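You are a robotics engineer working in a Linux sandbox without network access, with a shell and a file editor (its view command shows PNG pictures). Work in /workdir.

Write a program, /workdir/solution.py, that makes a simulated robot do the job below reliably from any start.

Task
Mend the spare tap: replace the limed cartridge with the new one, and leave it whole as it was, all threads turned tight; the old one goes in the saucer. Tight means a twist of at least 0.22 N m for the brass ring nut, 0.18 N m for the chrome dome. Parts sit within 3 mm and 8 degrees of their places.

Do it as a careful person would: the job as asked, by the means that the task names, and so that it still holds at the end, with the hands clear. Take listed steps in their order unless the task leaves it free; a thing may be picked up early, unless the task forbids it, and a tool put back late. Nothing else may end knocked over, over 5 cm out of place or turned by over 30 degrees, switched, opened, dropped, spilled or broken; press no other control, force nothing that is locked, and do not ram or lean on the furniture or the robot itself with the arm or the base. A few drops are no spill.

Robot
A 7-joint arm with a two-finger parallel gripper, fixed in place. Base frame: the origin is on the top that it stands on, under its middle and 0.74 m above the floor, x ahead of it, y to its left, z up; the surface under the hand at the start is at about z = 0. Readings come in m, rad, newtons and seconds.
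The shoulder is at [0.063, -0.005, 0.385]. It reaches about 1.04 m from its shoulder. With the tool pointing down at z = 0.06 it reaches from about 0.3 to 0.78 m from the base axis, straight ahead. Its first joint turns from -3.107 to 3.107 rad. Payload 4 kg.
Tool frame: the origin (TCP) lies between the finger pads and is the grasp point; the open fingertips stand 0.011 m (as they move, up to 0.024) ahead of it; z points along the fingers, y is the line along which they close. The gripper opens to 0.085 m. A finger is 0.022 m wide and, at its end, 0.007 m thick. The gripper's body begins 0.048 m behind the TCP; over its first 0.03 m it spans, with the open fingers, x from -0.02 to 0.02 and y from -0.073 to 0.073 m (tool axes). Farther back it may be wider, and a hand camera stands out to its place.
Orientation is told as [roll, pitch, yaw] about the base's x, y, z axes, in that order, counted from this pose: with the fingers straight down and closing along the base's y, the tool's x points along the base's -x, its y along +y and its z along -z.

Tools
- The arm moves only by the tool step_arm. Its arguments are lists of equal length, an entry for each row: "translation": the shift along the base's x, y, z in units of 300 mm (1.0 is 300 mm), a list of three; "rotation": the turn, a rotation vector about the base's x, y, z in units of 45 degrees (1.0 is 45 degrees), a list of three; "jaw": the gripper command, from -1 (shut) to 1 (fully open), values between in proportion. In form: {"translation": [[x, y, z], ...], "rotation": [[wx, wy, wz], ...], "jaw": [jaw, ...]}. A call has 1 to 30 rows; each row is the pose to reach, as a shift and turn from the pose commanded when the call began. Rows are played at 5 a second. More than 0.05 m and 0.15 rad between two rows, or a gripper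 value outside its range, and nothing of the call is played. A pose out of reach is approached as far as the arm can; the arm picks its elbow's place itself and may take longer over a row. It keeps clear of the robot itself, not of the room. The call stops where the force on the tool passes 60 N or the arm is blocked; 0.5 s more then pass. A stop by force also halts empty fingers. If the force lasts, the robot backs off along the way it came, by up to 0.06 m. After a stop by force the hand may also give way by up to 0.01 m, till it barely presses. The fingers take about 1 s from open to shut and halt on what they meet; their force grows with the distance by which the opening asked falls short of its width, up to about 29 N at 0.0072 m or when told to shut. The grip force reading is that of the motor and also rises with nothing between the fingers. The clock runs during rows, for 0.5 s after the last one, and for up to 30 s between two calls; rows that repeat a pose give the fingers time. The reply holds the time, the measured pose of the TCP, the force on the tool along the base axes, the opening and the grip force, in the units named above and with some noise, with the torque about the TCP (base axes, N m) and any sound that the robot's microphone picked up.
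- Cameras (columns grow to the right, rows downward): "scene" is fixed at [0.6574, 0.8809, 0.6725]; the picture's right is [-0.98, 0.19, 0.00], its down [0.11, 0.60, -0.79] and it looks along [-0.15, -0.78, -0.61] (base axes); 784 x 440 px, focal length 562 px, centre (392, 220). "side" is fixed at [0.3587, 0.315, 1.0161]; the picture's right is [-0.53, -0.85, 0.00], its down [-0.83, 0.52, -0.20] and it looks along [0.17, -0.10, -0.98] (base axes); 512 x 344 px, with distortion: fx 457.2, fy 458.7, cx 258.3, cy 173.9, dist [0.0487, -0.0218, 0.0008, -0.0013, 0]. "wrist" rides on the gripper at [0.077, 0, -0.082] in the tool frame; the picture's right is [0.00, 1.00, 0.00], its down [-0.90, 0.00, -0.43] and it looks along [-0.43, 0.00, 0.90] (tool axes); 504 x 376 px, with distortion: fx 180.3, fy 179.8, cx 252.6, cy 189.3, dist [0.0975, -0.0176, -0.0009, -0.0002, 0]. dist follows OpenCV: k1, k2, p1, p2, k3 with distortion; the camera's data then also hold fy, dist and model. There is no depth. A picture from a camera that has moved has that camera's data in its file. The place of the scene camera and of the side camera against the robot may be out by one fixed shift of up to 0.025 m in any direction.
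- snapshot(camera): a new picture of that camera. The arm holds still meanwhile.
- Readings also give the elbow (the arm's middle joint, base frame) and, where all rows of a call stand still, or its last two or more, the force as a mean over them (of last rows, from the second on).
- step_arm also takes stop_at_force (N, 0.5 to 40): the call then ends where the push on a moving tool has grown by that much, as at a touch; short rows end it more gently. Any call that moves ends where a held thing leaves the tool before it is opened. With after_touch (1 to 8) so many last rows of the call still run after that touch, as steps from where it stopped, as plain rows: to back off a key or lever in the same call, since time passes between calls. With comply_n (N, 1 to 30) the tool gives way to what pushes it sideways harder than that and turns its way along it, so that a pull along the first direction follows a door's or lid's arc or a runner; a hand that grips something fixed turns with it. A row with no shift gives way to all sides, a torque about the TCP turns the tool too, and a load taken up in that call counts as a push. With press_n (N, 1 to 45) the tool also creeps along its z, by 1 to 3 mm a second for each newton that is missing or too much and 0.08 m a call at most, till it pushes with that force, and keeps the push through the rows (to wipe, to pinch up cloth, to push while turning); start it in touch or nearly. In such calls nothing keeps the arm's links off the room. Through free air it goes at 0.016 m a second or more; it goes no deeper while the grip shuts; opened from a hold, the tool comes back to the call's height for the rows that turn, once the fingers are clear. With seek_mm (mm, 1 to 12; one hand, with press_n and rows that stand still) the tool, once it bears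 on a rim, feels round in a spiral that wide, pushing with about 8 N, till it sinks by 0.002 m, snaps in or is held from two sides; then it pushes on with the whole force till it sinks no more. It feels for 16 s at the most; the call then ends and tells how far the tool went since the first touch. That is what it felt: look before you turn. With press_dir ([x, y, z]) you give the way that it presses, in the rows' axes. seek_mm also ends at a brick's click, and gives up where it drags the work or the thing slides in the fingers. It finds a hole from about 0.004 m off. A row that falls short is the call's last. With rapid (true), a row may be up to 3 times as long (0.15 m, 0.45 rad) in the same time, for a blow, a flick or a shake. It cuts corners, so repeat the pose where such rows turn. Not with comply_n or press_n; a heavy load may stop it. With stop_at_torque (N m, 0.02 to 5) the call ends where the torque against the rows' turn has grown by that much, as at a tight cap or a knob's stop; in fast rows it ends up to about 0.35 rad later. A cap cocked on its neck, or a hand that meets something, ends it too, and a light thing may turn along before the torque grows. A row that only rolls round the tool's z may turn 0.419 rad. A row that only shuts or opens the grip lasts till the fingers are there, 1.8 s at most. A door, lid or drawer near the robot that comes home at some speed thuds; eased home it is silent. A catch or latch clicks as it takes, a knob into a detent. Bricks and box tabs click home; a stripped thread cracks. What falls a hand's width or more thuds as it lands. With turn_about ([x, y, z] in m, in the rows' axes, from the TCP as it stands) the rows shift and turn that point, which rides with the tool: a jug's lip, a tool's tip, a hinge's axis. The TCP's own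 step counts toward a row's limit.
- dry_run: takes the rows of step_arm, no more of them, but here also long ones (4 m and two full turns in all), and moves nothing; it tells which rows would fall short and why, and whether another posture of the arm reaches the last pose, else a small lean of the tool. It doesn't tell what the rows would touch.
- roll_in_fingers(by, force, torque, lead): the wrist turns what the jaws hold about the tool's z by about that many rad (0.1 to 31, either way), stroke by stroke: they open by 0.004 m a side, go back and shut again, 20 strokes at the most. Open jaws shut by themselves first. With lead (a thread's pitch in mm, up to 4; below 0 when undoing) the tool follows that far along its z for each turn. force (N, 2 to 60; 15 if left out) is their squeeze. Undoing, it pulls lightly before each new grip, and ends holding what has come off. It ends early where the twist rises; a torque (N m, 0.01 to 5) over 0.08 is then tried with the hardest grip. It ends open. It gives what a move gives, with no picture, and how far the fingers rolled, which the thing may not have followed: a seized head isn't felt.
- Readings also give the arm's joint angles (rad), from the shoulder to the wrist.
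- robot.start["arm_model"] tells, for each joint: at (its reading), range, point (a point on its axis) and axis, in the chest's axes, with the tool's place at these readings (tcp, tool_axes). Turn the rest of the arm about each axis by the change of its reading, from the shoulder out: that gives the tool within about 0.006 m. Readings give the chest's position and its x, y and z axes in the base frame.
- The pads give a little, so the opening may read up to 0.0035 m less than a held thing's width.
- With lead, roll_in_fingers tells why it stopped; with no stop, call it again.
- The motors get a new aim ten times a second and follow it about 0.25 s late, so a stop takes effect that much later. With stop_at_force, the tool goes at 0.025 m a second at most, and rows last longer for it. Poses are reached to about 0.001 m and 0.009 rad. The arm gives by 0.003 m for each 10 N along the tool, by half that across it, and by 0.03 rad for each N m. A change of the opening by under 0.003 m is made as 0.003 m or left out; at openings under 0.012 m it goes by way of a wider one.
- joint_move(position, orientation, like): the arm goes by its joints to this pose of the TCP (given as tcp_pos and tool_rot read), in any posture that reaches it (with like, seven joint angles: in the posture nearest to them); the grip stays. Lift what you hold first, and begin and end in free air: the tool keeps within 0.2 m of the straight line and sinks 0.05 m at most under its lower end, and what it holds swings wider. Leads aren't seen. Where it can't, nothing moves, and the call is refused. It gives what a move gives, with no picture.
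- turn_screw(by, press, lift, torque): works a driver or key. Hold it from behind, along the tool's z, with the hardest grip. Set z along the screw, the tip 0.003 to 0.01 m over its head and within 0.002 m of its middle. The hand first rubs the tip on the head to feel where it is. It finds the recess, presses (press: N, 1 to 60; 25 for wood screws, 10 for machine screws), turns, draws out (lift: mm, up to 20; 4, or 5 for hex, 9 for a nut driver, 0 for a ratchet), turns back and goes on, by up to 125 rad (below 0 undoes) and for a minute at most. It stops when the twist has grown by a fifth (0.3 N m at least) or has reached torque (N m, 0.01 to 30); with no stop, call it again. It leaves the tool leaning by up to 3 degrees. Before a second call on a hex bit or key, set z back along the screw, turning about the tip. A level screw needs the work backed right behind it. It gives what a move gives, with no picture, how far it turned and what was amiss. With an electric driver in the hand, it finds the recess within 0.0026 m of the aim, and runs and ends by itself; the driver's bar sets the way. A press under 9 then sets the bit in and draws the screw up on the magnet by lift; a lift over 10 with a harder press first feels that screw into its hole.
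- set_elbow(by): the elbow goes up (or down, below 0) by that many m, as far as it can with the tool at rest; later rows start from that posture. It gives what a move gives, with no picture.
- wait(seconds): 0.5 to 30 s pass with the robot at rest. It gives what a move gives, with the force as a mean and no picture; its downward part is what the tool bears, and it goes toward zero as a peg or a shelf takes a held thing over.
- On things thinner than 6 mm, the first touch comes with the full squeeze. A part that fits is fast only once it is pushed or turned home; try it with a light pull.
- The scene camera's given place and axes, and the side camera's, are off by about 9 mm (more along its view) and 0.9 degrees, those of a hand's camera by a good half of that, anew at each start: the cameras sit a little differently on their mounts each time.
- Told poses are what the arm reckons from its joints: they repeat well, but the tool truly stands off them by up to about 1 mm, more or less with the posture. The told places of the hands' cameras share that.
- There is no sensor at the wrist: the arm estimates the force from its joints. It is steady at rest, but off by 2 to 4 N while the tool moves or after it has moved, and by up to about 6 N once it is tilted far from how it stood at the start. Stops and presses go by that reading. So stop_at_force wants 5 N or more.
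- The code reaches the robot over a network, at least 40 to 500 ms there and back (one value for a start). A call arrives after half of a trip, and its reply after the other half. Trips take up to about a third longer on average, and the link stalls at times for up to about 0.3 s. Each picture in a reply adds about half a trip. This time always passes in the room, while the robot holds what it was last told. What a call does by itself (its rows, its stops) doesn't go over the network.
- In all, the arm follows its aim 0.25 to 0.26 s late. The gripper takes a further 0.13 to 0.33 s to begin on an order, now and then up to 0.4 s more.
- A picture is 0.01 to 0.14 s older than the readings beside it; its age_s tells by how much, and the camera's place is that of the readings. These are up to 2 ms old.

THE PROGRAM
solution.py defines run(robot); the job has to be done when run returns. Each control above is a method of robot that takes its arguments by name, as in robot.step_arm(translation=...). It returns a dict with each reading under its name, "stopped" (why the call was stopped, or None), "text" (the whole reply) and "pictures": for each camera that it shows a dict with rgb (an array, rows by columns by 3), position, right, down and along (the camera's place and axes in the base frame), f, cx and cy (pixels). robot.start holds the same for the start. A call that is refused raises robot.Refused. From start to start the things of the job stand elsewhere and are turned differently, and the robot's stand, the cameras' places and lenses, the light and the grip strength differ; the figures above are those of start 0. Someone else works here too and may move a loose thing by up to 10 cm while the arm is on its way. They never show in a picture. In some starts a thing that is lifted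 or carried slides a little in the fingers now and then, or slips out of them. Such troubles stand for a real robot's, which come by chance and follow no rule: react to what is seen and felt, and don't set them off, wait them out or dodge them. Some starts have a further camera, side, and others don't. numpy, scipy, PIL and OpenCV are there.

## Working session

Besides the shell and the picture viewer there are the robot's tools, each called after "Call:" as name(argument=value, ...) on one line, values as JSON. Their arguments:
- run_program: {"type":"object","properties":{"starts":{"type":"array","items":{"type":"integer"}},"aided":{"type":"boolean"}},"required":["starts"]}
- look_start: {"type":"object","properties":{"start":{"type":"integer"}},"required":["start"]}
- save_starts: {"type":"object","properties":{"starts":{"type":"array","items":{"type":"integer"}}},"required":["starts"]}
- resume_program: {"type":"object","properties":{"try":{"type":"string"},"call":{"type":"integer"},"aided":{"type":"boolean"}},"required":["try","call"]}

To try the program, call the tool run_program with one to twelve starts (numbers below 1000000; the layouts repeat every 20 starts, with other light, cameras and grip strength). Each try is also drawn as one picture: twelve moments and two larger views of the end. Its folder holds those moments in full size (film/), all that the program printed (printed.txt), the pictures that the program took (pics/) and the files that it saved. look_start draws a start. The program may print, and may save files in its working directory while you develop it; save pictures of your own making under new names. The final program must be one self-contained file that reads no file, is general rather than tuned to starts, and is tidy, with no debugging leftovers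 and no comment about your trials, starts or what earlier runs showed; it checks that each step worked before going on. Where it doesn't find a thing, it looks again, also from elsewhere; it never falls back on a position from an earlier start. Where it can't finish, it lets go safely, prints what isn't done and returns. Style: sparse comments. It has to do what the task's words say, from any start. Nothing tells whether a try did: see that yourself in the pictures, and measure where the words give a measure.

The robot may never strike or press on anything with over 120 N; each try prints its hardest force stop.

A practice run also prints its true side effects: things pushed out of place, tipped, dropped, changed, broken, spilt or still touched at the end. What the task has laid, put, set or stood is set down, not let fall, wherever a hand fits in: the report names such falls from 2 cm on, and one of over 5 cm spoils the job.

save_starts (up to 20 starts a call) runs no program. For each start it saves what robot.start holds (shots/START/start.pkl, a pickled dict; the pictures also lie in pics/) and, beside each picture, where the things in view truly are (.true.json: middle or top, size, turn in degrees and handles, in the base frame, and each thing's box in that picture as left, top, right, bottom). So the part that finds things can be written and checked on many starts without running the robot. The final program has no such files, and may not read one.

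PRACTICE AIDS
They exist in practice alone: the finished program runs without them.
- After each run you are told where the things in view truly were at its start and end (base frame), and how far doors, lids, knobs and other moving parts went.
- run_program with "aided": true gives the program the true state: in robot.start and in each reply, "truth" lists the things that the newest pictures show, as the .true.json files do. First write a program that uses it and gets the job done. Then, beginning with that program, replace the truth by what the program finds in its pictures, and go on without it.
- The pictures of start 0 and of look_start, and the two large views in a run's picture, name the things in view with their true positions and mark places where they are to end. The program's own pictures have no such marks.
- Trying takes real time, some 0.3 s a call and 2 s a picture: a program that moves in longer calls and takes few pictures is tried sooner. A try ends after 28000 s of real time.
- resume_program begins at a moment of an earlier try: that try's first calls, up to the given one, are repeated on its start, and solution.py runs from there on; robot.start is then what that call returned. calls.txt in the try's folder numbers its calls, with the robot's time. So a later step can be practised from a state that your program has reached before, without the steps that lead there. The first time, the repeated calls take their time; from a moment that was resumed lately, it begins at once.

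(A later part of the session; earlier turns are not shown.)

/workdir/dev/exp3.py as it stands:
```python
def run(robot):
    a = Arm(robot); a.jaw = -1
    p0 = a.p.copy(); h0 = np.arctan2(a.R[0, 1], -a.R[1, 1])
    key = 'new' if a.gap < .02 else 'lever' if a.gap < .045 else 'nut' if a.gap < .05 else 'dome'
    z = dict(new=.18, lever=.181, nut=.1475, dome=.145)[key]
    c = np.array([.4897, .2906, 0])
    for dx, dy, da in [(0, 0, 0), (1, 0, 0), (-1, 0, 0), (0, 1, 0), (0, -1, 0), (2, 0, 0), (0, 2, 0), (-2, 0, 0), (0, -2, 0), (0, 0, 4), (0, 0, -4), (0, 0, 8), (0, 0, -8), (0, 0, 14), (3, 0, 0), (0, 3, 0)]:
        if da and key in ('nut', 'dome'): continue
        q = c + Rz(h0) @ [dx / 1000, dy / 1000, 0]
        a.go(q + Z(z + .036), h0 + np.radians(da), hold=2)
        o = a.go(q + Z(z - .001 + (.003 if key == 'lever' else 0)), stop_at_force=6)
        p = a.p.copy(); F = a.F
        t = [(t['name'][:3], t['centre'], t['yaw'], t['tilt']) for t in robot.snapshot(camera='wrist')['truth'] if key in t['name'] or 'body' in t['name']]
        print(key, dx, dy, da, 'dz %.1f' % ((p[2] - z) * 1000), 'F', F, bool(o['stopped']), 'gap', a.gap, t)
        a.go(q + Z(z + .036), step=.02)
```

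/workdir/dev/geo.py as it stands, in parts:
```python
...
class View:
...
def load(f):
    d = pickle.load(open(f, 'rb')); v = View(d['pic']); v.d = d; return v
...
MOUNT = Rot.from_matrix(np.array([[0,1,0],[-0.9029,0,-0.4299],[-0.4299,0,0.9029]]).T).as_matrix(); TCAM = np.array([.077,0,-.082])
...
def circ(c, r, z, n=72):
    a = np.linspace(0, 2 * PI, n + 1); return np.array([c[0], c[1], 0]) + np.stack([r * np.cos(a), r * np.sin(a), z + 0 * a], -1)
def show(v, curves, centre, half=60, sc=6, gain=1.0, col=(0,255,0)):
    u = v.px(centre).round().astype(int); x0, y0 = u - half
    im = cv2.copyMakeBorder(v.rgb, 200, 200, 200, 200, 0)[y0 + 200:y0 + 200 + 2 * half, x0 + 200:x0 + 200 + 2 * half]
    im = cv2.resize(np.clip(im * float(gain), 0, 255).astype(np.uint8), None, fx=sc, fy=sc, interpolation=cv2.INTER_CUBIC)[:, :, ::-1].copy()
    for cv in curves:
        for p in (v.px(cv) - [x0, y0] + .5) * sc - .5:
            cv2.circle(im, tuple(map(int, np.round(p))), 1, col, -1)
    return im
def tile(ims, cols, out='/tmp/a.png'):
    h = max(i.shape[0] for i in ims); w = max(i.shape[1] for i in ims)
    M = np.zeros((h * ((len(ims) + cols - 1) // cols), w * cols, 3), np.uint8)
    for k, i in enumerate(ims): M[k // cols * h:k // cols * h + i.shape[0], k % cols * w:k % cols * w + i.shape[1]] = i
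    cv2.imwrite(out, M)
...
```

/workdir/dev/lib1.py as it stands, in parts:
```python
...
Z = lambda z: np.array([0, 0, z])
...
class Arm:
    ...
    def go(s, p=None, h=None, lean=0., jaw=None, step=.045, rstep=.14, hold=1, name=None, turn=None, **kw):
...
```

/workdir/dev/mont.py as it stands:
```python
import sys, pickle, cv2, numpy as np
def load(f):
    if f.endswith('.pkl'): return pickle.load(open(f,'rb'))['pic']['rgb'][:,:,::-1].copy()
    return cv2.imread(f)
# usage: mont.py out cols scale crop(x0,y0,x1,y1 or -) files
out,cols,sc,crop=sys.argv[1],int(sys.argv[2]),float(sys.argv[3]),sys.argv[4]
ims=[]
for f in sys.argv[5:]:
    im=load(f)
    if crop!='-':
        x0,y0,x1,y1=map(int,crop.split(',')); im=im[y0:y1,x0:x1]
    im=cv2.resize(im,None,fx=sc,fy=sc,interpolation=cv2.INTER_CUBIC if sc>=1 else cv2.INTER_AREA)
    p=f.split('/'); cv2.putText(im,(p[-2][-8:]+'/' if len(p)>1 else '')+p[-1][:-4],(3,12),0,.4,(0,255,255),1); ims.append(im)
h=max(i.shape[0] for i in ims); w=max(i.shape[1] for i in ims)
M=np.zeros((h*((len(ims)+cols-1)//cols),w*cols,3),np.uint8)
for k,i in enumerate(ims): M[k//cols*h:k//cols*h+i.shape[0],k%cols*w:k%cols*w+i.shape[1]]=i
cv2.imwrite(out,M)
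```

Call:
resume_program(try="008_start8", call=182, aided=true)

```text
start 8: the program ran to its end; ended at 627 s after 64 calls; force stops 0; side effects: tp lever is still touched; picture: runs/015_start8/film.png
truly, at the start (base frame, m): spare tap body middle [0.536, 0.298, 0.067], turned -171.0 degrees; new cartridge middle [0.432, 0.084, 0.033], turned -134.0 degrees; chrome dome middle [0.49, 0.291, 0.137], turned -171.0 degrees; chrome lever middle [0.526, 0.296, 0.173], turned -171.0 degrees; scrap top [0.818, 0.402, 0.005], turned -160.0 degrees
truly, at the end (base frame, m): spare tap body middle [0.536, 0.298, 0.067], turned -171.0 degrees; new cartridge middle [0.488, 0.29, 0.139], turned -171.0 degrees; brass ring nut middle [0.49, 0.291, 0.134], turned -4.0 degrees; chrome dome middle [0.49, 0.291, 0.137], turned 14.0 degrees; chrome lever middle [0.526, 0.3, 0.209], turned -172.0 degrees; limed cartridge middle [0.819, 0.402, 0.038], turned -152.0 degrees; scrap top [0.818, 0.402, 0.005], turned -160.0 degrees; spare tap leaflet middle [0.713, 0.024, 0.133], turned -126.0 degrees; saucer middle [0.818, 0.402, 0.011], turned -160.0 degrees
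lever 0 0 0 dz 2.2 F [-0.8  0.6 -1.1] False gap 0.0421 [('spa', [0.536, 0.298, 0.067], -171.0, 0), ('chr', [0.526, 0.296, 0.175], -171.0, 0)]
lever 1 0 0 dz 2.2 F [-0.3 -0.3 -2.4] False gap 0.0421 [('spa', [0.536, 0.298, 0.067], -171.0, 0), ('chr', [0.526, 0.296, 0.175], -171.0, 0)]
lever -1 0 0 dz 2.4 F [ 1.3 -0.9 -3.4] False gap 0.0421 [('spa', [0.536, 0.298, 0.067], -171.0, 0), ('chr', [0.525, 0.296, 0.176], -171.0, 0)]
lever 0 1 0 dz 2.3 F [ 1.7 -1.8 -1.8] False gap 0.0421 [('spa', [0.536, 0.298, 0.067], -171.0, 0), ('chr', [0.525, 0.296, 0.176], -171.0, 0)]
lever 0 -1 0 dz 2.2 F [-1.1  0.4 -2.9] False gap 0.0421 [('spa', [0.536, 0.298, 0.067], -171.0, 0), ('chr', [0.526, 0.296, 0.176], -171.0, 0)]
lever 2 0 0 dz 11.9 F [-2.6 -1.1 -2.8] True gap 0.0421 [('spa', [0.536, 0.298, 0.067], -171.0, 0), ('chr', [0.526, 0.296, 0.185], -171.0, 0)]
lever 0 2 0 dz 13.0 F [-0.7 -1.7  0.4] True gap 0.0421 [('spa', [0.536, 0.298, 0.067], -171.0, 0), ('chr', [0.527, 0.298, 0.186], -171.0, 0)]
lever -2 0 0 dz 2.3 F [ 1.6 -0.2 -1.8] False gap 0.0421 [('spa', [0.536, 0.298, 0.067], -171.0, 0), ('chr', [0.525, 0.296, 0.176], -171.0, 0)]
lever 0 -2 0 dz 1.9 F [-2.4  1.7 -2.7] False gap 0.0421 [('spa', [0.536, 0.298, 0.067], -171.0, 0), ('chr', [0.526, 0.296, 0.175], -171.0, 0)]
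lever 0 0 4 dz 12.3 F [-0.3 -1.4  0.2] True gap 0.0421 [('spa', [0.536, 0.298, 0.067], -171.0, 0), ('chr', [0.526, 0.299, 0.186], -168.0, 0)]
lever 0 0 -4 dz 13.3 F [ 0.3 -0.3 -2.4] True gap 0.0421 [('spa', [0.536, 0.298, 0.067], -171.0, 0), ('chr', [0.527, 0.294, 0.187], -175.0, 0)]
lever 0 0 8 dz 1.4 F [-0.5 -0.5 -1.6] False gap 0.0421 [('spa', [0.536, 0.298, 0.067], -171.0, 0), ('chr', [0.525, 0.301, 0.175], -164.0, 0)]
lever 0 0 -8 dz 12.0 F [-1.1 -0.9 -4.8] True gap 0.0421 [('spa', [0.536, 0.298, 0.067], -171.0, 0), ('chr', [0.526, 0.291, 0.185], -179.0, 0)]
lever 0 0 14 dz 12.3 F [-2.3  1.   0. ] True gap 0.0421 [('spa', [0.536, 0.298, 0.067], -171.0, 0), ('chr', [0.524, 0.304, 0.186], -157.0, 0)]
lever 3 0 0 dz 14.7 F [-0.5  0.  -0.8] True gap 0.0421 [('spa', [0.536, 0.298, 0.067], -171.0, 0), ('chr', [0.53, 0.297, 0.188], -171.0, 0)]
lever 0 3 0 dz 13.5 F [-1.8 -2.5 -0.6] True gap 0.0421 [('spa', [0.536, 0.298, 0.067], -171.0, 0), ('chr', [0.526, 0.298, 0.186], -172.0, 0)]
```

```bash
cd /workdir; ls runs/013_start8 runs/013_start8/pics | head -20; sed -n 1,5p runs/013_start8/calls.txt; sed -n '120,136p' runs/013_start8/calls.txt | tr '\n' ';'; echo;  sed -n '120,136p' runs/008_start8/calls.txt | tr '\n' ';'; python3 dev/mont.py /tmp/a.png 3 1 - $(ls runs/013_start8/pics/*.png | head -2) $(ls runs/014_start8/pics/*.png | head -4)
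```

```text
runs/013_start8:
calls.txt
film
film.png
pics
printed.txt
solution.py

runs/013_start8/pics:
156_wrist.json
156_wrist.png
160_wrist.json
160_wrist.png
165_wrist.json
165_wrist.png
169_wrist.json
169_wrist.png
173_wrist.json
173_wrist.png
177_wrist.json
1 1.0 s step_arm
2 2.6 s step_arm
3 10.7 s joint_move
4 10.8 s snapshot
5 12.5 s step_arm
120 328.9 s snapshot;121 330.6 s step_arm;122 330.7 s snapshot;123 331.7 s step_arm;124 331.8 s snapshot;125 333.1 s step_arm;126 335.7 s step_arm;127 335.8 s snapshot;128 337.1 s step_arm;129 337.2 s snapshot;130 338.9 s step_arm;131 341.0 s step_arm;132 341.2 s snapshot;133 342.4 s step_arm;134 344.4 s step_arm;135 345.9 s step_arm;136 346.0 s snapshot;
120 328.9 s snapshot;121 330.6 s step_arm;122 330.7 s snapshot;123 331.7 s step_arm;124 331.8 s snapshot;125 333.1 s step_arm;126 335.7 s step_arm;127 335.8 s snapshot;128 336.8 s step_arm;129 336.9 s snapshot;130 338.6 s step_arm;131 340.0 s step_arm;132 340.1 s snapshot;133 341.4 s step_arm;134 341.5 s snapshot;135 342.5 s step_arm;136 344.5 s step_arm;
```

View /tmp/a.png

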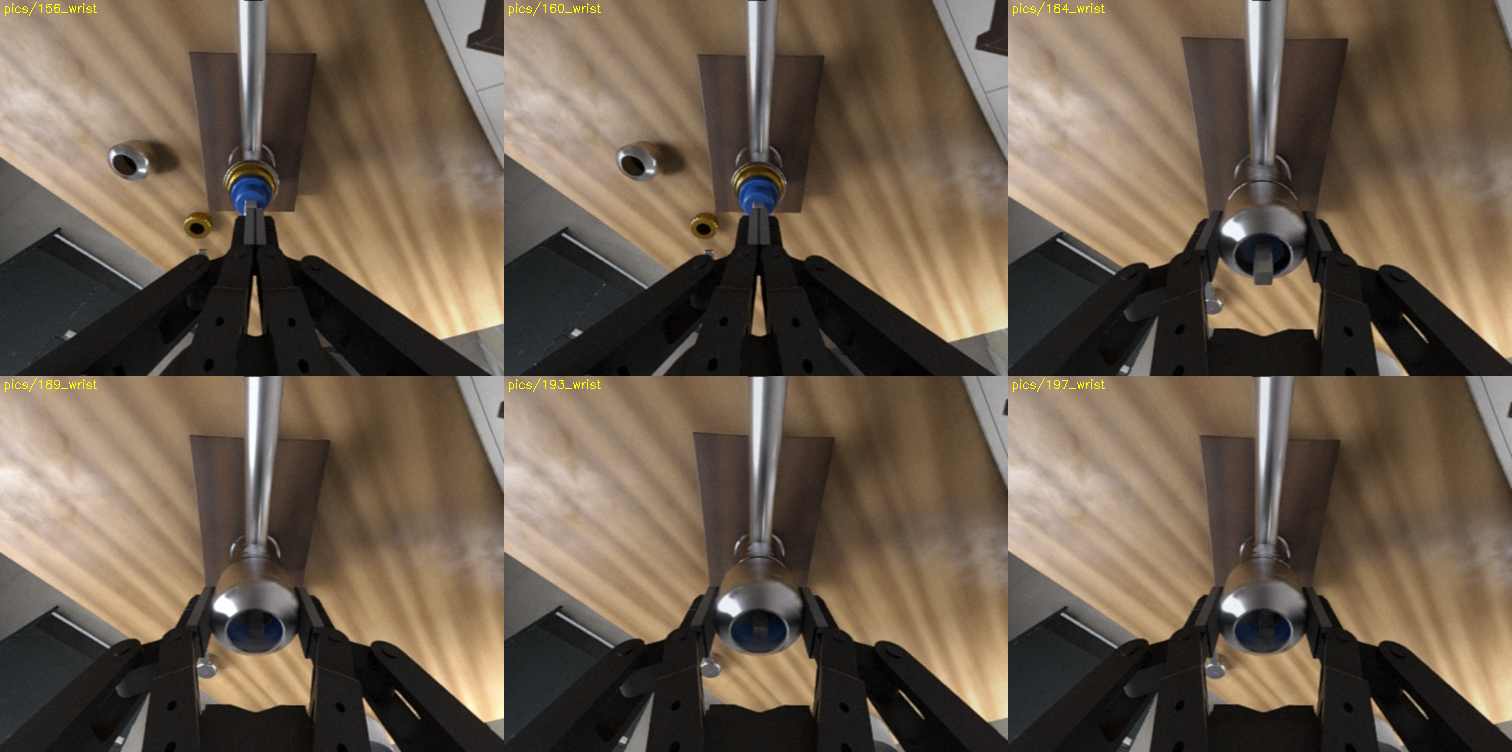

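```bash
cd /workdir; cat > dev/exp4.py <<'EOF'
def run(robot):
    a = Arm(robot); a.go(jaw=-1, hold=6)
    p0 = a.p.copy()
    for k in range(12):
        a.go(p0 + Z(.001 * k), hold=3)
        t = [(t['name'][:3], t['centre'], t['yaw'], t['tilt']) for t in robot.snapshot(camera='wrist')['truth'] if 'dome' in t['name'] or 'body' in t['name']]
        print(k, 'dz %.1f' % ((a.p[2] - p0[2]) * 1000), 'F', a.F, 'gap', a.gap, t)
EOF
cat dev/lib1.py dev/exp4.py > solution.py
```

```text
(no output)
```

Call:
resume_program(try="008_start8", call=161, aided=true)

```text
start 8: the program ran to its end; ended at 492 s after 25 calls; force stops 0; side effects: tp dome is still touched; picture: runs/016_start8/film.png
truly, at the start (base frame, m): spare tap body middle [0.536, 0.298, 0.067], turned -171.0 degrees; new cartridge middle [0.432, 0.084, 0.033], turned -134.0 degrees; chrome dome middle [0.49, 0.291, 0.137], turned -171.0 degrees; chrome lever middle [0.526, 0.296, 0.173], turned -171.0 degrees; scrap top [0.818, 0.402, 0.005], turned -160.0 degrees
truly, at the end (base frame, m): spare tap body middle [0.536, 0.298, 0.067], turned -171.0 degrees; new cartridge middle [0.488, 0.29, 0.139], turned -171.0 degrees; brass ring nut middle [0.49, 0.291, 0.134], turned -4.0 degrees; chrome dome middle [0.489, 0.291, 0.151], turned 9.0 degrees; chrome lever middle [0.253, 0.344, 0.016], turned -171.0 degrees; limed cartridge middle [0.819, 0.402, 0.038], turned -152.0 degrees; scrap top [0.818, 0.402, 0.005], turned -160.0 degrees; spare tap leaflet middle [0.713, 0.024, 0.133], turned -126.0 degrees; saucer middle [0.818, 0.402, 0.011], turned -160.0 degrees
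0 dz 0.0 F [ 3.5  0.6 -1.3] gap 0.0528 [('spa', [0.536, 0.298, 0.067], -171.0, 0), ('chr', [0.49, 0.291, 0.14], 9.0, 0)]
1 dz 0.0 F [ 3.5  0.7 -1.3] gap 0.0528 [('spa', [0.536, 0.298, 0.067], -171.0, 0), ('chr', [0.49, 0.291, 0.14], 9.0, 0)]
2 dz 1.7 F [ 1.  -0.2 -0.7] gap 0.0528 [('spa', [0.536, 0.298, 0.067], -171.0, 0), ('chr', [0.49, 0.291, 0.142], 9.0, 0)]
3 dz 3.6 F [-0.3 -0.3 -0.6] gap 0.0528 [('spa', [0.536, 0.298, 0.067], -171.0, 0), ('chr', [0.489, 0.291, 0.144], 9.0, 0)]
4 dz 4.2 F [-0.1  0.1 -0.9] gap 0.0528 [('spa', [0.536, 0.298, 0.067], -171.0, 0), ('chr', [0.489, 0.291, 0.144], 9.0, 0)]
5 dz 5.1 F [ 0.  -0.3 -1. ] gap 0.0528 [('spa', [0.536, 0.298, 0.067], -171.0, 0), ('chr', [0.489, 0.291, 0.145], 9.0, 0)]
6 dz 6.8 F [-0.4 -0.3 -1.7] gap 0.0528 [('spa', [0.536, 0.298, 0.067], -171.0, 0), ('chr', [0.489, 0.291, 0.147], 9.0, 0)]
7 dz 7.6 F [ 0.   0.2 -1.7] gap 0.0528 [('spa', [0.536, 0.298, 0.067], -171.0, 0), ('chr', [0.489, 0.291, 0.148], 9.0, 0)]
8 dz 8.5 F [ 0.  -0.4 -1.9] gap 0.0528 [('spa', [0.536, 0.298, 0.067], -171.0, 0), ('chr', [0.489, 0.291, 0.149], 9.0, 0)]
9 dz 9.4 F [ 0.7 -0.7 -1.3] gap 0.0528 [('spa', [0.536, 0.298, 0.067], -171.0, 0), ('chr', [0.489, 0.291, 0.149], 9.0, 0)]
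10 dz 10.2 F [ 0.2 -0.9 -1.6] gap 0.0528 [('spa', [0.536, 0.298, 0.067], -171.0, 0), ('chr', [0.489, 0.291, 0.15], 9.0, 0)]
11 dz 11.3 F [ 0.1 -0.6 -1. ] gap 0.0528 [('spa', [0.536, 0.298, 0.067], -171.0, 0), ('chr', [0.489, 0.291, 0.151], 9.0, 0)]
```

Call:
resume_program(try="008_start8", call=163, aided=true)

```text
start 8: the program ran to its end; ended at 553 s after 25 calls; force stops 0; side effects: tp dome is still touched; picture: runs/017_start8/film.png
truly, at the start (base frame, m): spare tap body middle [0.536, 0.298, 0.067], turned -171.0 degrees; new cartridge middle [0.432, 0.084, 0.033], turned -134.0 degrees; chrome dome middle [0.49, 0.291, 0.137], turned -171.0 degrees; chrome lever middle [0.526, 0.296, 0.173], turned -171.0 degrees; scrap top [0.818, 0.402, 0.005], turned -160.0 degrees
truly, at the end (base frame, m): spare tap body middle [0.534, 0.297, 0.068], turned -171.0 degrees; new cartridge middle [0.487, 0.289, 0.14], turned -171.0 degrees; brass ring nut middle [0.489, 0.29, 0.135], turned -4.0 degrees; chrome dome middle [0.489, 0.29, 0.139], turned 14.0 degrees; chrome lever middle [0.253, 0.344, 0.016], turned -171.0 degrees; limed cartridge middle [0.819, 0.402, 0.038], turned -152.0 degrees; scrap top [0.818, 0.402, 0.005], turned -160.0 degrees; spare tap leaflet middle [0.713, 0.024, 0.133], turned -126.0 degrees; saucer middle [0.818, 0.402, 0.011], turned -160.0 degrees
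None t 532.3 [0.4896 0.2907 0.1459] rot [-0.009, -0.004, 1.307] F [0.5, 0.03, -1.33] T [0.04, -0.23, 0.24] gap 0.0668 q7 -2.019 the twist at the wrist rose to the torque asked for fingers rolled: 11.903 // strokes: 6
0 dz 0.0 F [-0.2 -0.1 -1.3] gap 0.0536 [('spa', [0.536, 0.298, 0.067], -171.0, 0), ('chr', [0.49, 0.291, 0.137], 14.0, 0)]
1 dz 0.0 F [ 0.3  0.1 -4.3] gap 0.0536 [('spa', [0.536, 0.298, 0.067], -171.0, 0), ('chr', [0.49, 0.291, 0.137], 14.0, 0)]
2 dz 0.0 F [ 0.5  0.4 -7.3] gap 0.0536 [('spa', [0.536, 0.298, 0.067], -171.0, 0), ('chr', [0.49, 0.291, 0.137], 14.0, 0)]
3 dz 0.0 F [  0.8   0.3 -10.5] gap 0.0536 [('spa', [0.536, 0.298, 0.067], -171.0, 0), ('chr', [0.49, 0.291, 0.137], 14.0, 0)]
4 dz 0.0 F [  0.8   0.5 -13.5] gap 0.0536 [('spa', [0.536, 0.298, 0.067], -171.0, 0), ('chr', [0.49, 0.291, 0.137], 14.0, 0)]
5 dz 0.0 F [  1.1   0.8 -16. ] gap 0.0536 [('spa', [0.536, 0.298, 0.067], -171.0, 0), ('chr', [0.49, 0.291, 0.137], 14.0, 0)]
6 dz 0.0 F [  1.7   1.4 -18.1] gap 0.0536 [('spa', [0.536, 0.298, 0.067], -171.0, 0), ('chr', [0.49, 0.291, 0.137], 14.0, 0)]
7 dz 0.0 F [  2.3   1.8 -20. ] gap 0.0536 [('spa', [0.536, 0.298, 0.067], -171.0, 0), ('chr', [0.49, 0.291, 0.137], 14.0, 0)]
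8 dz 0.0 F [  1.    1.4 -21.7] gap 0.0536 [('spa', [0.536, 0.297, 0.067], -171.0, 0), ('chr', [0.489, 0.29, 0.137], 14.0, 0)]
9 dz 0.6 F [ -0.4   1.8 -23. ] gap 0.0536 [('spa', [0.535, 0.297, 0.067], -171.0, 0), ('chr', [0.489, 0.29, 0.138], 15.0, 0)]
10 dz 1.1 F [ -1.    0.7 -23.9] gap 0.0536 [('spa', [0.534, 0.297, 0.068], -171.0, 1), ('chr', [0.489, 0.29, 0.138], 14.0, 1)]
11 dz 1.5 F [ -0.6   0.7 -25.2] gap 0.0536 [('spa', [0.534, 0.297, 0.068], -171.0, 1), ('chr', [0.489, 0.29, 0.139], 14.0, 1)]
```

```bash
cd /workdir; sed -i 's/        a.go(q + Z(z + .036), step=.02)/        a.go(p + Z(.002), hold=2); a.go(p + Z(.004), hold=2); print("      lift", a.p[2] - p[2], a.F[2]); a.go(q + Z(z + .036), step=.02)/; s/(0, 0, 0), (1, 0, 0), (-1, 0, 0), (0, 1, 0), (0, -1, 0), /(0, 0, 0), (1, 0, 0), (0, -1, 0), /' dev/exp3.py; cat dev/lib1.py dev/exp3.py > solution.py
```

```text
(no output)
```

Call:
resume_program(try="008_start8", call=134, aided=true)

```text
start 8: the program ran to its end; ended at 435 s after 84 calls; force stops 0; side effects: none; picture: runs/018_start8/film.png
truly, at the start (base frame, m): spare tap body middle [0.536, 0.298, 0.067], turned -171.0 degrees; new cartridge middle [0.432, 0.084, 0.033], turned -134.0 degrees; chrome dome middle [0.49, 0.291, 0.137], turned -171.0 degrees; chrome lever middle [0.526, 0.296, 0.173], turned -171.0 degrees; scrap top [0.818, 0.402, 0.005], turned -160.0 degrees
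truly, at the end (base frame, m): spare tap body middle [0.536, 0.298, 0.067], turned -171.0 degrees; new cartridge middle [0.489, 0.29, 0.139], turned -171.0 degrees; brass ring nut middle [0.348, 0.366, 0.01], turned 8.0 degrees; chrome dome middle [0.456, 0.458, 0.019], turned 9.0 degrees; chrome lever middle [0.253, 0.344, 0.016], turned -171.0 degrees; limed cartridge middle [0.819, 0.402, 0.038], turned -152.0 degrees; scrap top [0.818, 0.402, 0.005], turned -160.0 degrees; spare tap leaflet middle [0.713, 0.024, 0.133], turned -126.0 degrees; saucer middle [0.818, 0.402, 0.011], turned -160.0 degrees
-1.  11.4] T [-0.1, -0.01, 0.25] gap 0.0 q7 -0.709  taken
new 0 0 0 dz 15.8 F [ 0.  -0.3 -0.3] True gap 0.0 [('spa', [0.536, 0.298, 0.067], -171.0, 0), ('new', [0.489, 0.291, 0.139], -171.0, 0)]
      lift 0.004599999999999993 -0.9
new 1 0 0 dz 15.8 F [-1.1 -0.4  0.4] True gap 0.0 [('spa', [0.536, 0.298, 0.067], -171.0, 0), ('new', [0.489, 0.291, 0.139], -171.0, 0)]
      lift 0.0040999999999999925 -2.3
new 0 -1 0 dz 15.9 F [-0.4 -0.1  1.3] True gap 0.0 [('spa', [0.536, 0.298, 0.067], -171.0, 0), ('new', [0.489, 0.291, 0.139], -171.0, 0)]
      lift 0.0040000000000000036 -0.7
new 2 0 0 dz 15.6 F [ 0.1 -2.6 -1.1] True gap 0.0 [('spa', [0.536, 0.298, 0.067], -171.0, 0), ('new', [0.489, 0.29, 0.139], -171.0, 0)]
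      lift 0.004200000000000009 -3.5
new 0 2 0 dz 16.0 F [-1.8 -0.4 -0.6] True gap 0.0 [('spa', [0.536, 0.298, 0.067], -171.0, 0), ('new', [0.489, 0.291, 0.139], -171.0, 0)]
      lift 0.003899999999999987 -1.6
new -2 0 0 dz 16.0 F [-1.5 -0.3  0.9] True gap 0.0 [('spa', [0.536, 0.298, 0.067], -171.0, 0), ('new', [0.489, 0.29, 0.139], -171.0, 0)]
      lift 0.003899999999999987 -2.7
new 0 -2 0 dz 15.9 F [-0.7  0.  -0.3] True gap 0.0 [('spa', [0.536, 0.298, 0.067], -171.0, 0), ('new', [0.489, 0.291, 0.139], -171.0, 0)]
      lift 0.0039000000000000146 -1.4
new 0 0 4 dz 15.9 F [-1.3 -0.3  0.7] True gap 0.0 [('spa', [0.536, 0.298, 0.067], -171.0, 0), ('new', [0.489, 0.29, 0.139], -171.0, 0)]
      lift 0.0039000000000000146 -2.8
new 0 0 -4 dz 15.9 F [-1.6 -1.6  1.1] True gap 0.0 [('spa', [0.536, 0.298, 0.067], -171.0, 0), ('new', [0.489, 0.29, 0.139], -171.0, 0)]
      lift 0.0040000000000000036 -0.9
new 0 0 8 dz 15.9 F [-1.  -0.6  0.8] True gap 0.0 [('spa', [0.536, 0.298, 0.067], -171.0, 0), ('new', [0.489, 0.29, 0.139], -171.0, 0)]
      lift 0.0039000000000000146 -1.6
new 0 0 -8 dz 16.0 F [-1.2 -0.4  0.6] True gap 0.0 [('spa', [0.536, 0.298, 0.067], -171.0, 0), ('new', [0.489, 0.291, 0.139], -171.0, 0)]
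      lift 0.003899999999999987 -2.6
new 0 0 14 dz 15.8 F [-2.  -0.5 -0.7] True gap 0.0 [('spa', [0.536, 0.298, 0.067], -171.0, 0), ('new', [0.489, 0.29, 0.139], -171.0, 0)]
      lift 0.004200000000000009 -1.9
new 3 0 0 dz 15.7 F [-2.1 -1.7 -0.3] True gap 0.0 [('spa', [0.536, 0.298, 0.067], -171.0, 0), ('new', [0.489, 0.29, 0.139], -171.0, 0)]
      lift 0.0040999999999999925 -1.5
new 0 3 0 dz 16.1 F [-1.2 -0.4  0.7] True gap 0.0 [('spa', [0.536, 0.298, 0.067], -171.0, 0), ('new', [0.489, 0.291, 0.139], -171.0, 0)]
      lift 0.003799999999999998 -1.1
```

Call:
resume_program(try="008_start8", call=158, aided=true)

```text
start 8: the program ran to its end; ended at 532 s after 54 calls; force stops 0; side effects: tp dome is still touched; picture: runs/019_start8/film.png
truly, at the start (base frame, m): spare tap body middle [0.536, 0.298, 0.067], turned -171.0 degrees; new cartridge middle [0.432, 0.084, 0.033], turned -134.0 degrees; chrome dome middle [0.49, 0.291, 0.137], turned -171.0 degrees; chrome lever middle [0.526, 0.296, 0.173], turned -171.0 degrees; scrap top [0.818, 0.402, 0.005], turned -160.0 degrees
truly, at the end (base frame, m): spare tap body middle [0.536, 0.298, 0.067], turned -171.0 degrees; new cartridge middle [0.488, 0.29, 0.139], turned -171.0 degrees; brass ring nut middle [0.49, 0.291, 0.134], turned -4.0 degrees; chrome dome middle [0.49, 0.294, 0.173], turned 9.0 degrees; chrome lever middle [0.253, 0.344, 0.016], turned -171.0 degrees; limed cartridge middle [0.819, 0.402, 0.038], turned -152.0 degrees; scrap top [0.818, 0.402, 0.005], turned -160.0 degrees; spare tap leaflet middle [0.713, 0.024, 0.133], turned -126.0 degrees; saucer middle [0.818, 0.402, 0.011], turned -160.0 degrees
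dome 0 0 0 dz 3.5 F [-0.3  0.2  1.3] True gap 0.0528 [('spa', [0.536, 0.298, 0.067], -171.0, 0), ('chr', [0.49, 0.291, 0.14], 9.0, 0)]
      lift 0.003700000000000009 -1.7
dome 1 0 0 dz 3.4 F [-0.6  0.  -0.7] True gap 0.0528 [('spa', [0.536, 0.298, 0.067], -171.0, 0), ('chr', [0.49, 0.291, 0.14], 9.0, 0)]
      lift 0.003500000000000003 -2.5
dome 0 -1 0 dz 3.4 F [-2.   0.2 -1. ] True gap 0.0528 [('spa', [0.536, 0.298, 0.067], -171.0, 0), ('chr', [0.49, 0.291, 0.14], 9.0, 0)]
      lift 0.003799999999999998 -2.8
dome 2 0 0 dz 3.1 F [-3.1  0.4  1.1] True gap 0.0528 [('spa', [0.536, 0.298, 0.067], -171.0, 0), ('chr', [0.49, 0.291, 0.14], 9.0, 0)]
      lift 0.003799999999999998 -1.2
dome 0 2 0 dz 3.3 F [-0.1 -1.9 -1. ] True gap 0.0528 [('spa', [0.536, 0.298, 0.067], -171.0, 0), ('chr', [0.49, 0.291, 0.14], 9.0, 0)]
      lift 0.0040000000000000036 -2.4
dome -2 0 0 dz 3.3 F [ 0.3  0.1 -0.1] True gap 0.0528 [('spa', [0.536, 0.298, 0.067], -171.0, 0), ('chr', [0.49, 0.291, 0.14], 9.0, 0)]
      lift 0.003700000000000009 -2.1
dome 0 -2 0 dz 3.3 F [-1.1  0.8  0. ] True gap 0.0528 [('spa', [0.536, 0.298, 0.067], -171.0, 0), ('chr', [0.49, 0.291, 0.14], 9.0, 0)]
      lift 0.003500000000000003 -2.0
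dome 3 0 0 dz 25.5 F [-1.2 -1.3 -0.5] True gap 0.0528 [('spa', [0.536, 0.298, 0.067], -171.0, 0), ('chr', [0.494, 0.291, 0.162], 9.0, 0)]
      lift 0.003799999999999998 -2.9
dome 0 3 0 dz 25.4 F [-0.4 -0.5 -0.4] True gap 0.0528 [('spa', [0.536, 0.298, 0.067], -171.0, 0), ('chr', [0.489, 0.294, 0.162], 9.0, 0)]
      lift 0.003799999999999998 -2.9
```

```bash
cd /workdir; cat > /tmp/t4.py <<'EOF'
import sys,json; sys.path.insert(0,'dev')
from geo import *
R0=np.diag([-1.,1,-1])
for st in (8,9,12):
    F=sorted(glob.glob('runs/008_start%d/*.pkl'%st)); V=[load(f) for f in F]
    o=np.array([v.pos0-v.ax0@MOUNT.T@TCAM-v.d['p'] for v in V])*1000
    r=np.array([Rot.from_matrix(v.d['R'].T@v.ax0@MOUNT.T).as_rotvec() for v in V])*1000
    print(st,o.mean(0),o.std(0),r.mean(0),r.std(0))
for s in range(0,20,2):
    d=pickle.load(open('shots/%d/start.pkl'%s,'rb')); v=View(d['pictures']['wrist']); R=Rot.from_euler('xyz',d['tool_rot']).as_matrix()@R0
    print(s,R.T@(v.pos0-d['tcp_pos']),Rot.from_matrix(R.T@v.ax0@MOUNT.T).as_rotvec(),v.f,v.c,v.k[:2],list(d['pictures']),d['tcp_pos'],d['tool_rot'])
print(d['pictures']['wrist']['position'],d['pictures']['wrist']['right'],d['chest position'])
EOF
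python3 /tmp/t4.py; python3 dev/mont.py /tmp/a.png 5 0.75 - runs/008_start*/00_v1.pkl runs/007_start*/02_v1.pkl
```

```text
8 [-0.9606 -1.035   0.1896] [0.1964 0.1889 0.2123] [-0.6421 -0.5487  1.029 ] [0.7909 0.8267 0.8568]
9 [-1.0813 -0.4164  0.0273] [0.2626 0.2143 0.1815] [-0.3901 -0.6033 -0.5947] [0.8839 0.756  0.6204]
12 [-0.9019 -0.5189  0.0207] [0.2367 0.2341 0.1995] [ 0.1026  0.0171 -0.9137] [0.7106 0.8586 0.6644]
0 [ 0.078   0.0007 -0.0821] [-0.0003 -0.0004 -0.0009] [180.3 179.8] [252.1 188.8] [ 0.0975 -0.0176] ['scene', 'wrist', 'side'] [0.4587, -0.0459, 0.3897] [0.002, -0.002, -0.003]
2 [ 0.0772 -0.0014 -0.0824] [-0.0015 -0.0001  0.0017] [180.3 179.8] [252.1 188.8] [ 0.0975 -0.0176] ['scene', 'wrist', 'side'] [0.505, 0.2095, 0.3461] [0.0, 0.0, 0.0]
4 [ 0.0777 -0.0015 -0.0821] [ 0.0009 -0.0009  0.0017] [180.3 179.8] [252.1 188.8] [ 0.0975 -0.0176] ['scene', 'wrist', 'side'] [0.4917, 0.2315, 0.4417] [0.0, 0.0, 0.0]
6 [ 0.0768 -0.0011 -0.0822] [-0.0002 -0.0002  0.0009] [180.3 179.8] [252.1 188.8] [ 0.0975 -0.0176] ['scene', 'wrist', 'side'] [0.25, 0.4205, 0.3671] [0.002, 0.0, 0.002]
8 [ 0.0777 -0.001  -0.0819] [ 0.001  -0.0004  0.0018] [180.3 179.8] [252.1 188.8] [ 0.0975 -0.0176] ['scene', 'wrist', 'side'] [0.296, 0.3514, 0.4187] [0.0, 0.0, 0.0]
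10 [ 0.0757  0.0007 -0.082 ] [ 0.0016 -0.      0.0006] [180.3 179.8] [252.1 188.8] [ 0.0975 -0.0176] ['scene', 'wrist', 'side'] [0.4518, -0.0856, 0.4342] [0.0, 0.0, 0.0]
12 [ 0.078  -0.0003 -0.0818] [-0.001  -0.0013 -0.0001] [180.3 179.8] [252.1 188.8] [ 0.0975 -0.0176] ['scene', 'wrist', 'side'] [0.5047, 0.1584, 0.3788] [0.0, 0.0, 0.0]
14 [ 0.0773  0.0017 -0.0823] [ 0.0005 -0.0009  0.0018] [180.3 179.8] [252.1 188.8] [ 0.0975 -0.0176] ['scene', 'wrist', 'side'] [0.3655, 0.3477, 0.3622] [0.002, 0.0, 0.0]
16 [ 0.0779  0.001  -0.0825] [-0.0007 -0.0016 -0.0013] [180.3 179.8] [252.1 188.8] [ 0.0975 -0.0176] ['scene', 'wrist', 'side'] [0.4543, -0.2985, 0.3675] [0.0, 0.0, 0.0]
18 [ 0.0762  0.0014 -0.082 ] [-0.0017 -0.0021 -0.0002] [180.3 179.8] [252.1 188.8] [ 0.0975 -0.0176] ['scene', 'wrist', 'side'] [0.4157, 0.1958, 0.4399] [0.0, 0.0, 0.0]
[0.3395 0.1972 0.5219] [-0.0002  1.      0.0017] [0.0002, 0.0, 0.3848]
```

View /tmp/a.png

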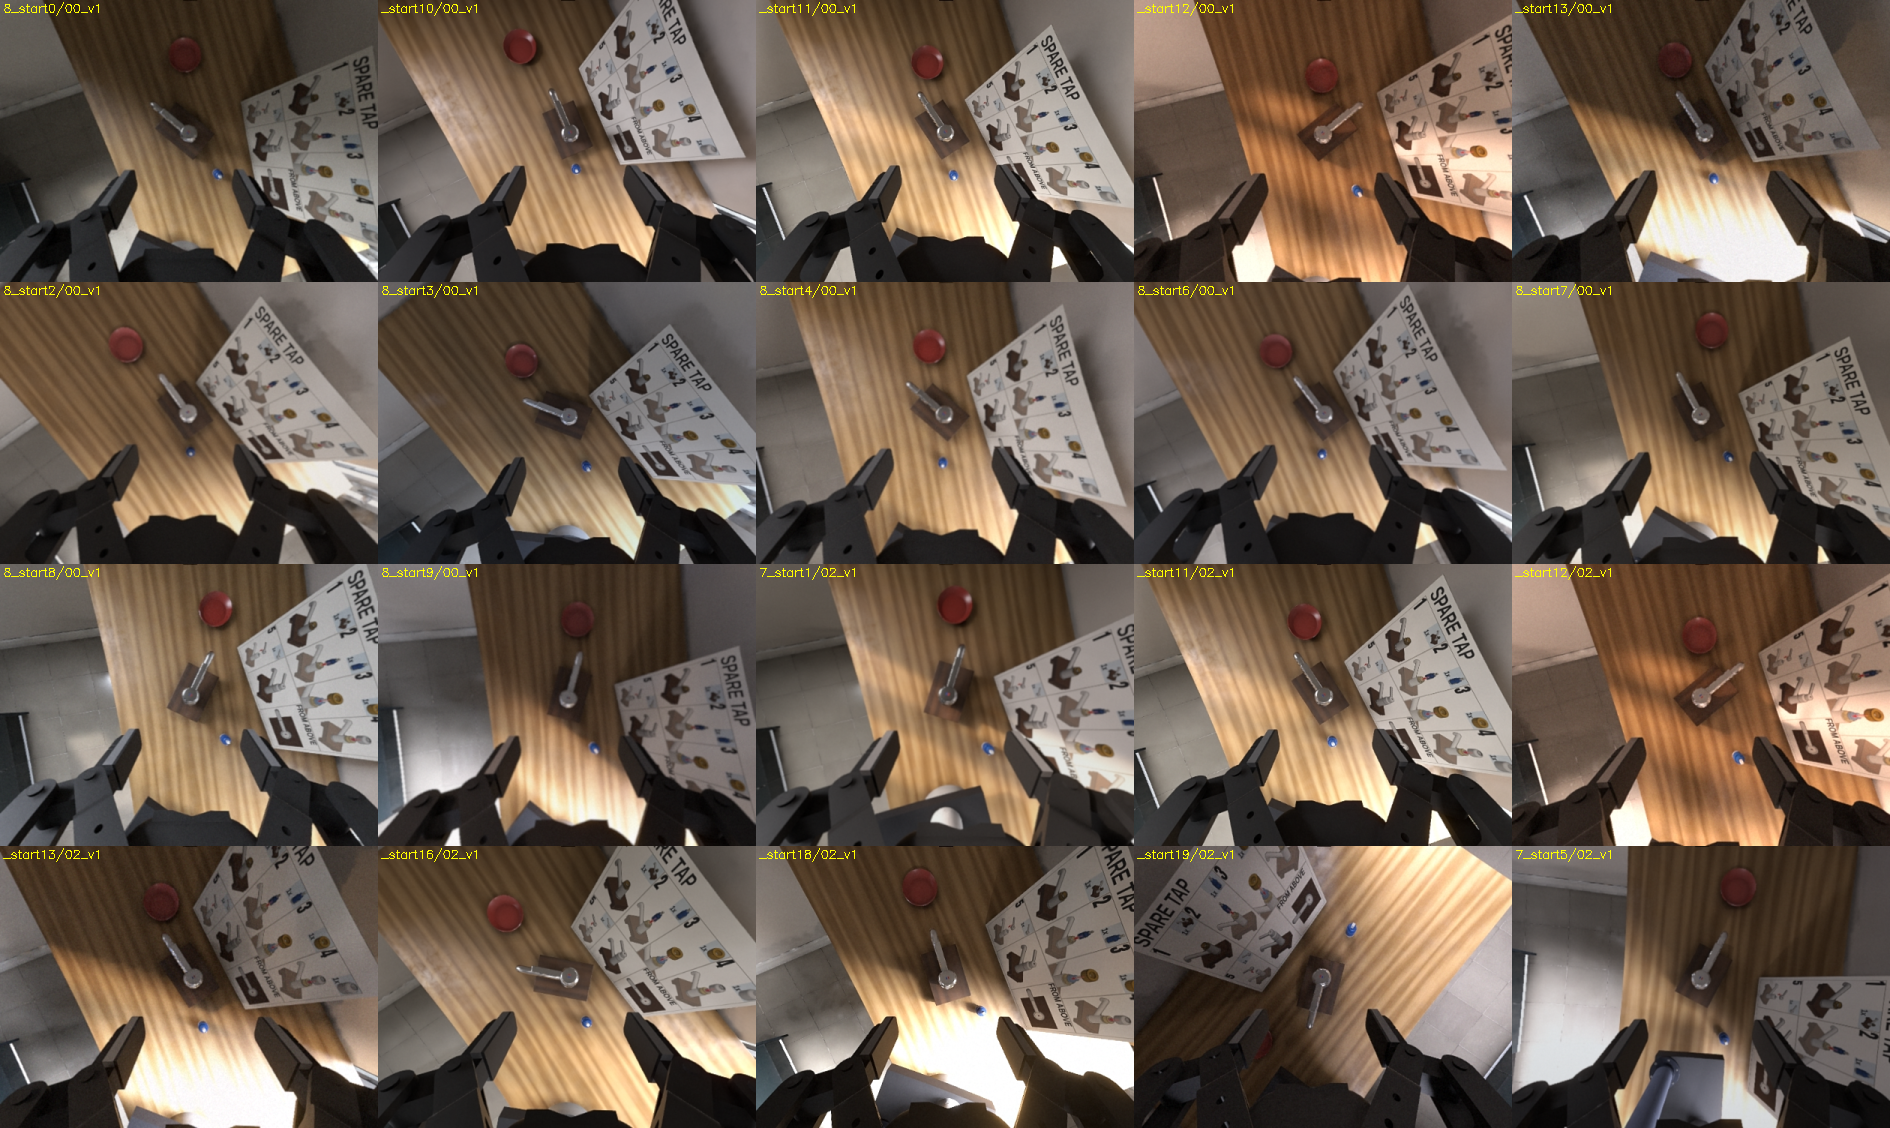

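```bash
cd /workdir; cat > /tmp/t5.py <<'EOF'
import sys; sys.path.insert(0,'dev')
from geo import *
V=pickle.load(open('/tmp/V8.pkl','rb'))
def foot(v,name,g):
    p=v.pos0-v.ax0@MOUNT.T@TCAM; return p-Z(g)
ims=[]
def C(c,L): return [circ(c,r,c[2]+z,48) for r,z in L]
dome=[(.0265,0),(.0265,.024),(.0145,.038)]
nut=[(.02375,0),(.02375,.0195),(.0133,.0195)]
cart=[(.0175,0),(.0175,.034),(.0125,.034),(.0125,.048)]
for n,L,g,P in [('dome_lift',dome,.0265,None),('dome_near',dome,0,[.4562,.458,0]),('dome_grip',dome,0,[.456,.4581,0]),('nut_up',nut,.0238,None),('nut_near',nut,0,[.3482,.3682,0]),('new_up',cart,.0737,None),('new_over',cart,0,[.4329,.0852,0]),('new_near',cart,0,[.4329,.0852,0])]:
    v=V[n]; c=foot(v,n,g) if P is None else np.array(P)
    ims.append(show(v,C(c,L),c+Z(.022),half=58 if P is None and 'new' not in n or 'grip' in n else 29,sc=4 if P is None and 'new' not in n or 'grip' in n else 8,gain=1.3))
tile(ims,4)
EOF
python3 /tmp/t5.py
```

```text
(no output)
```

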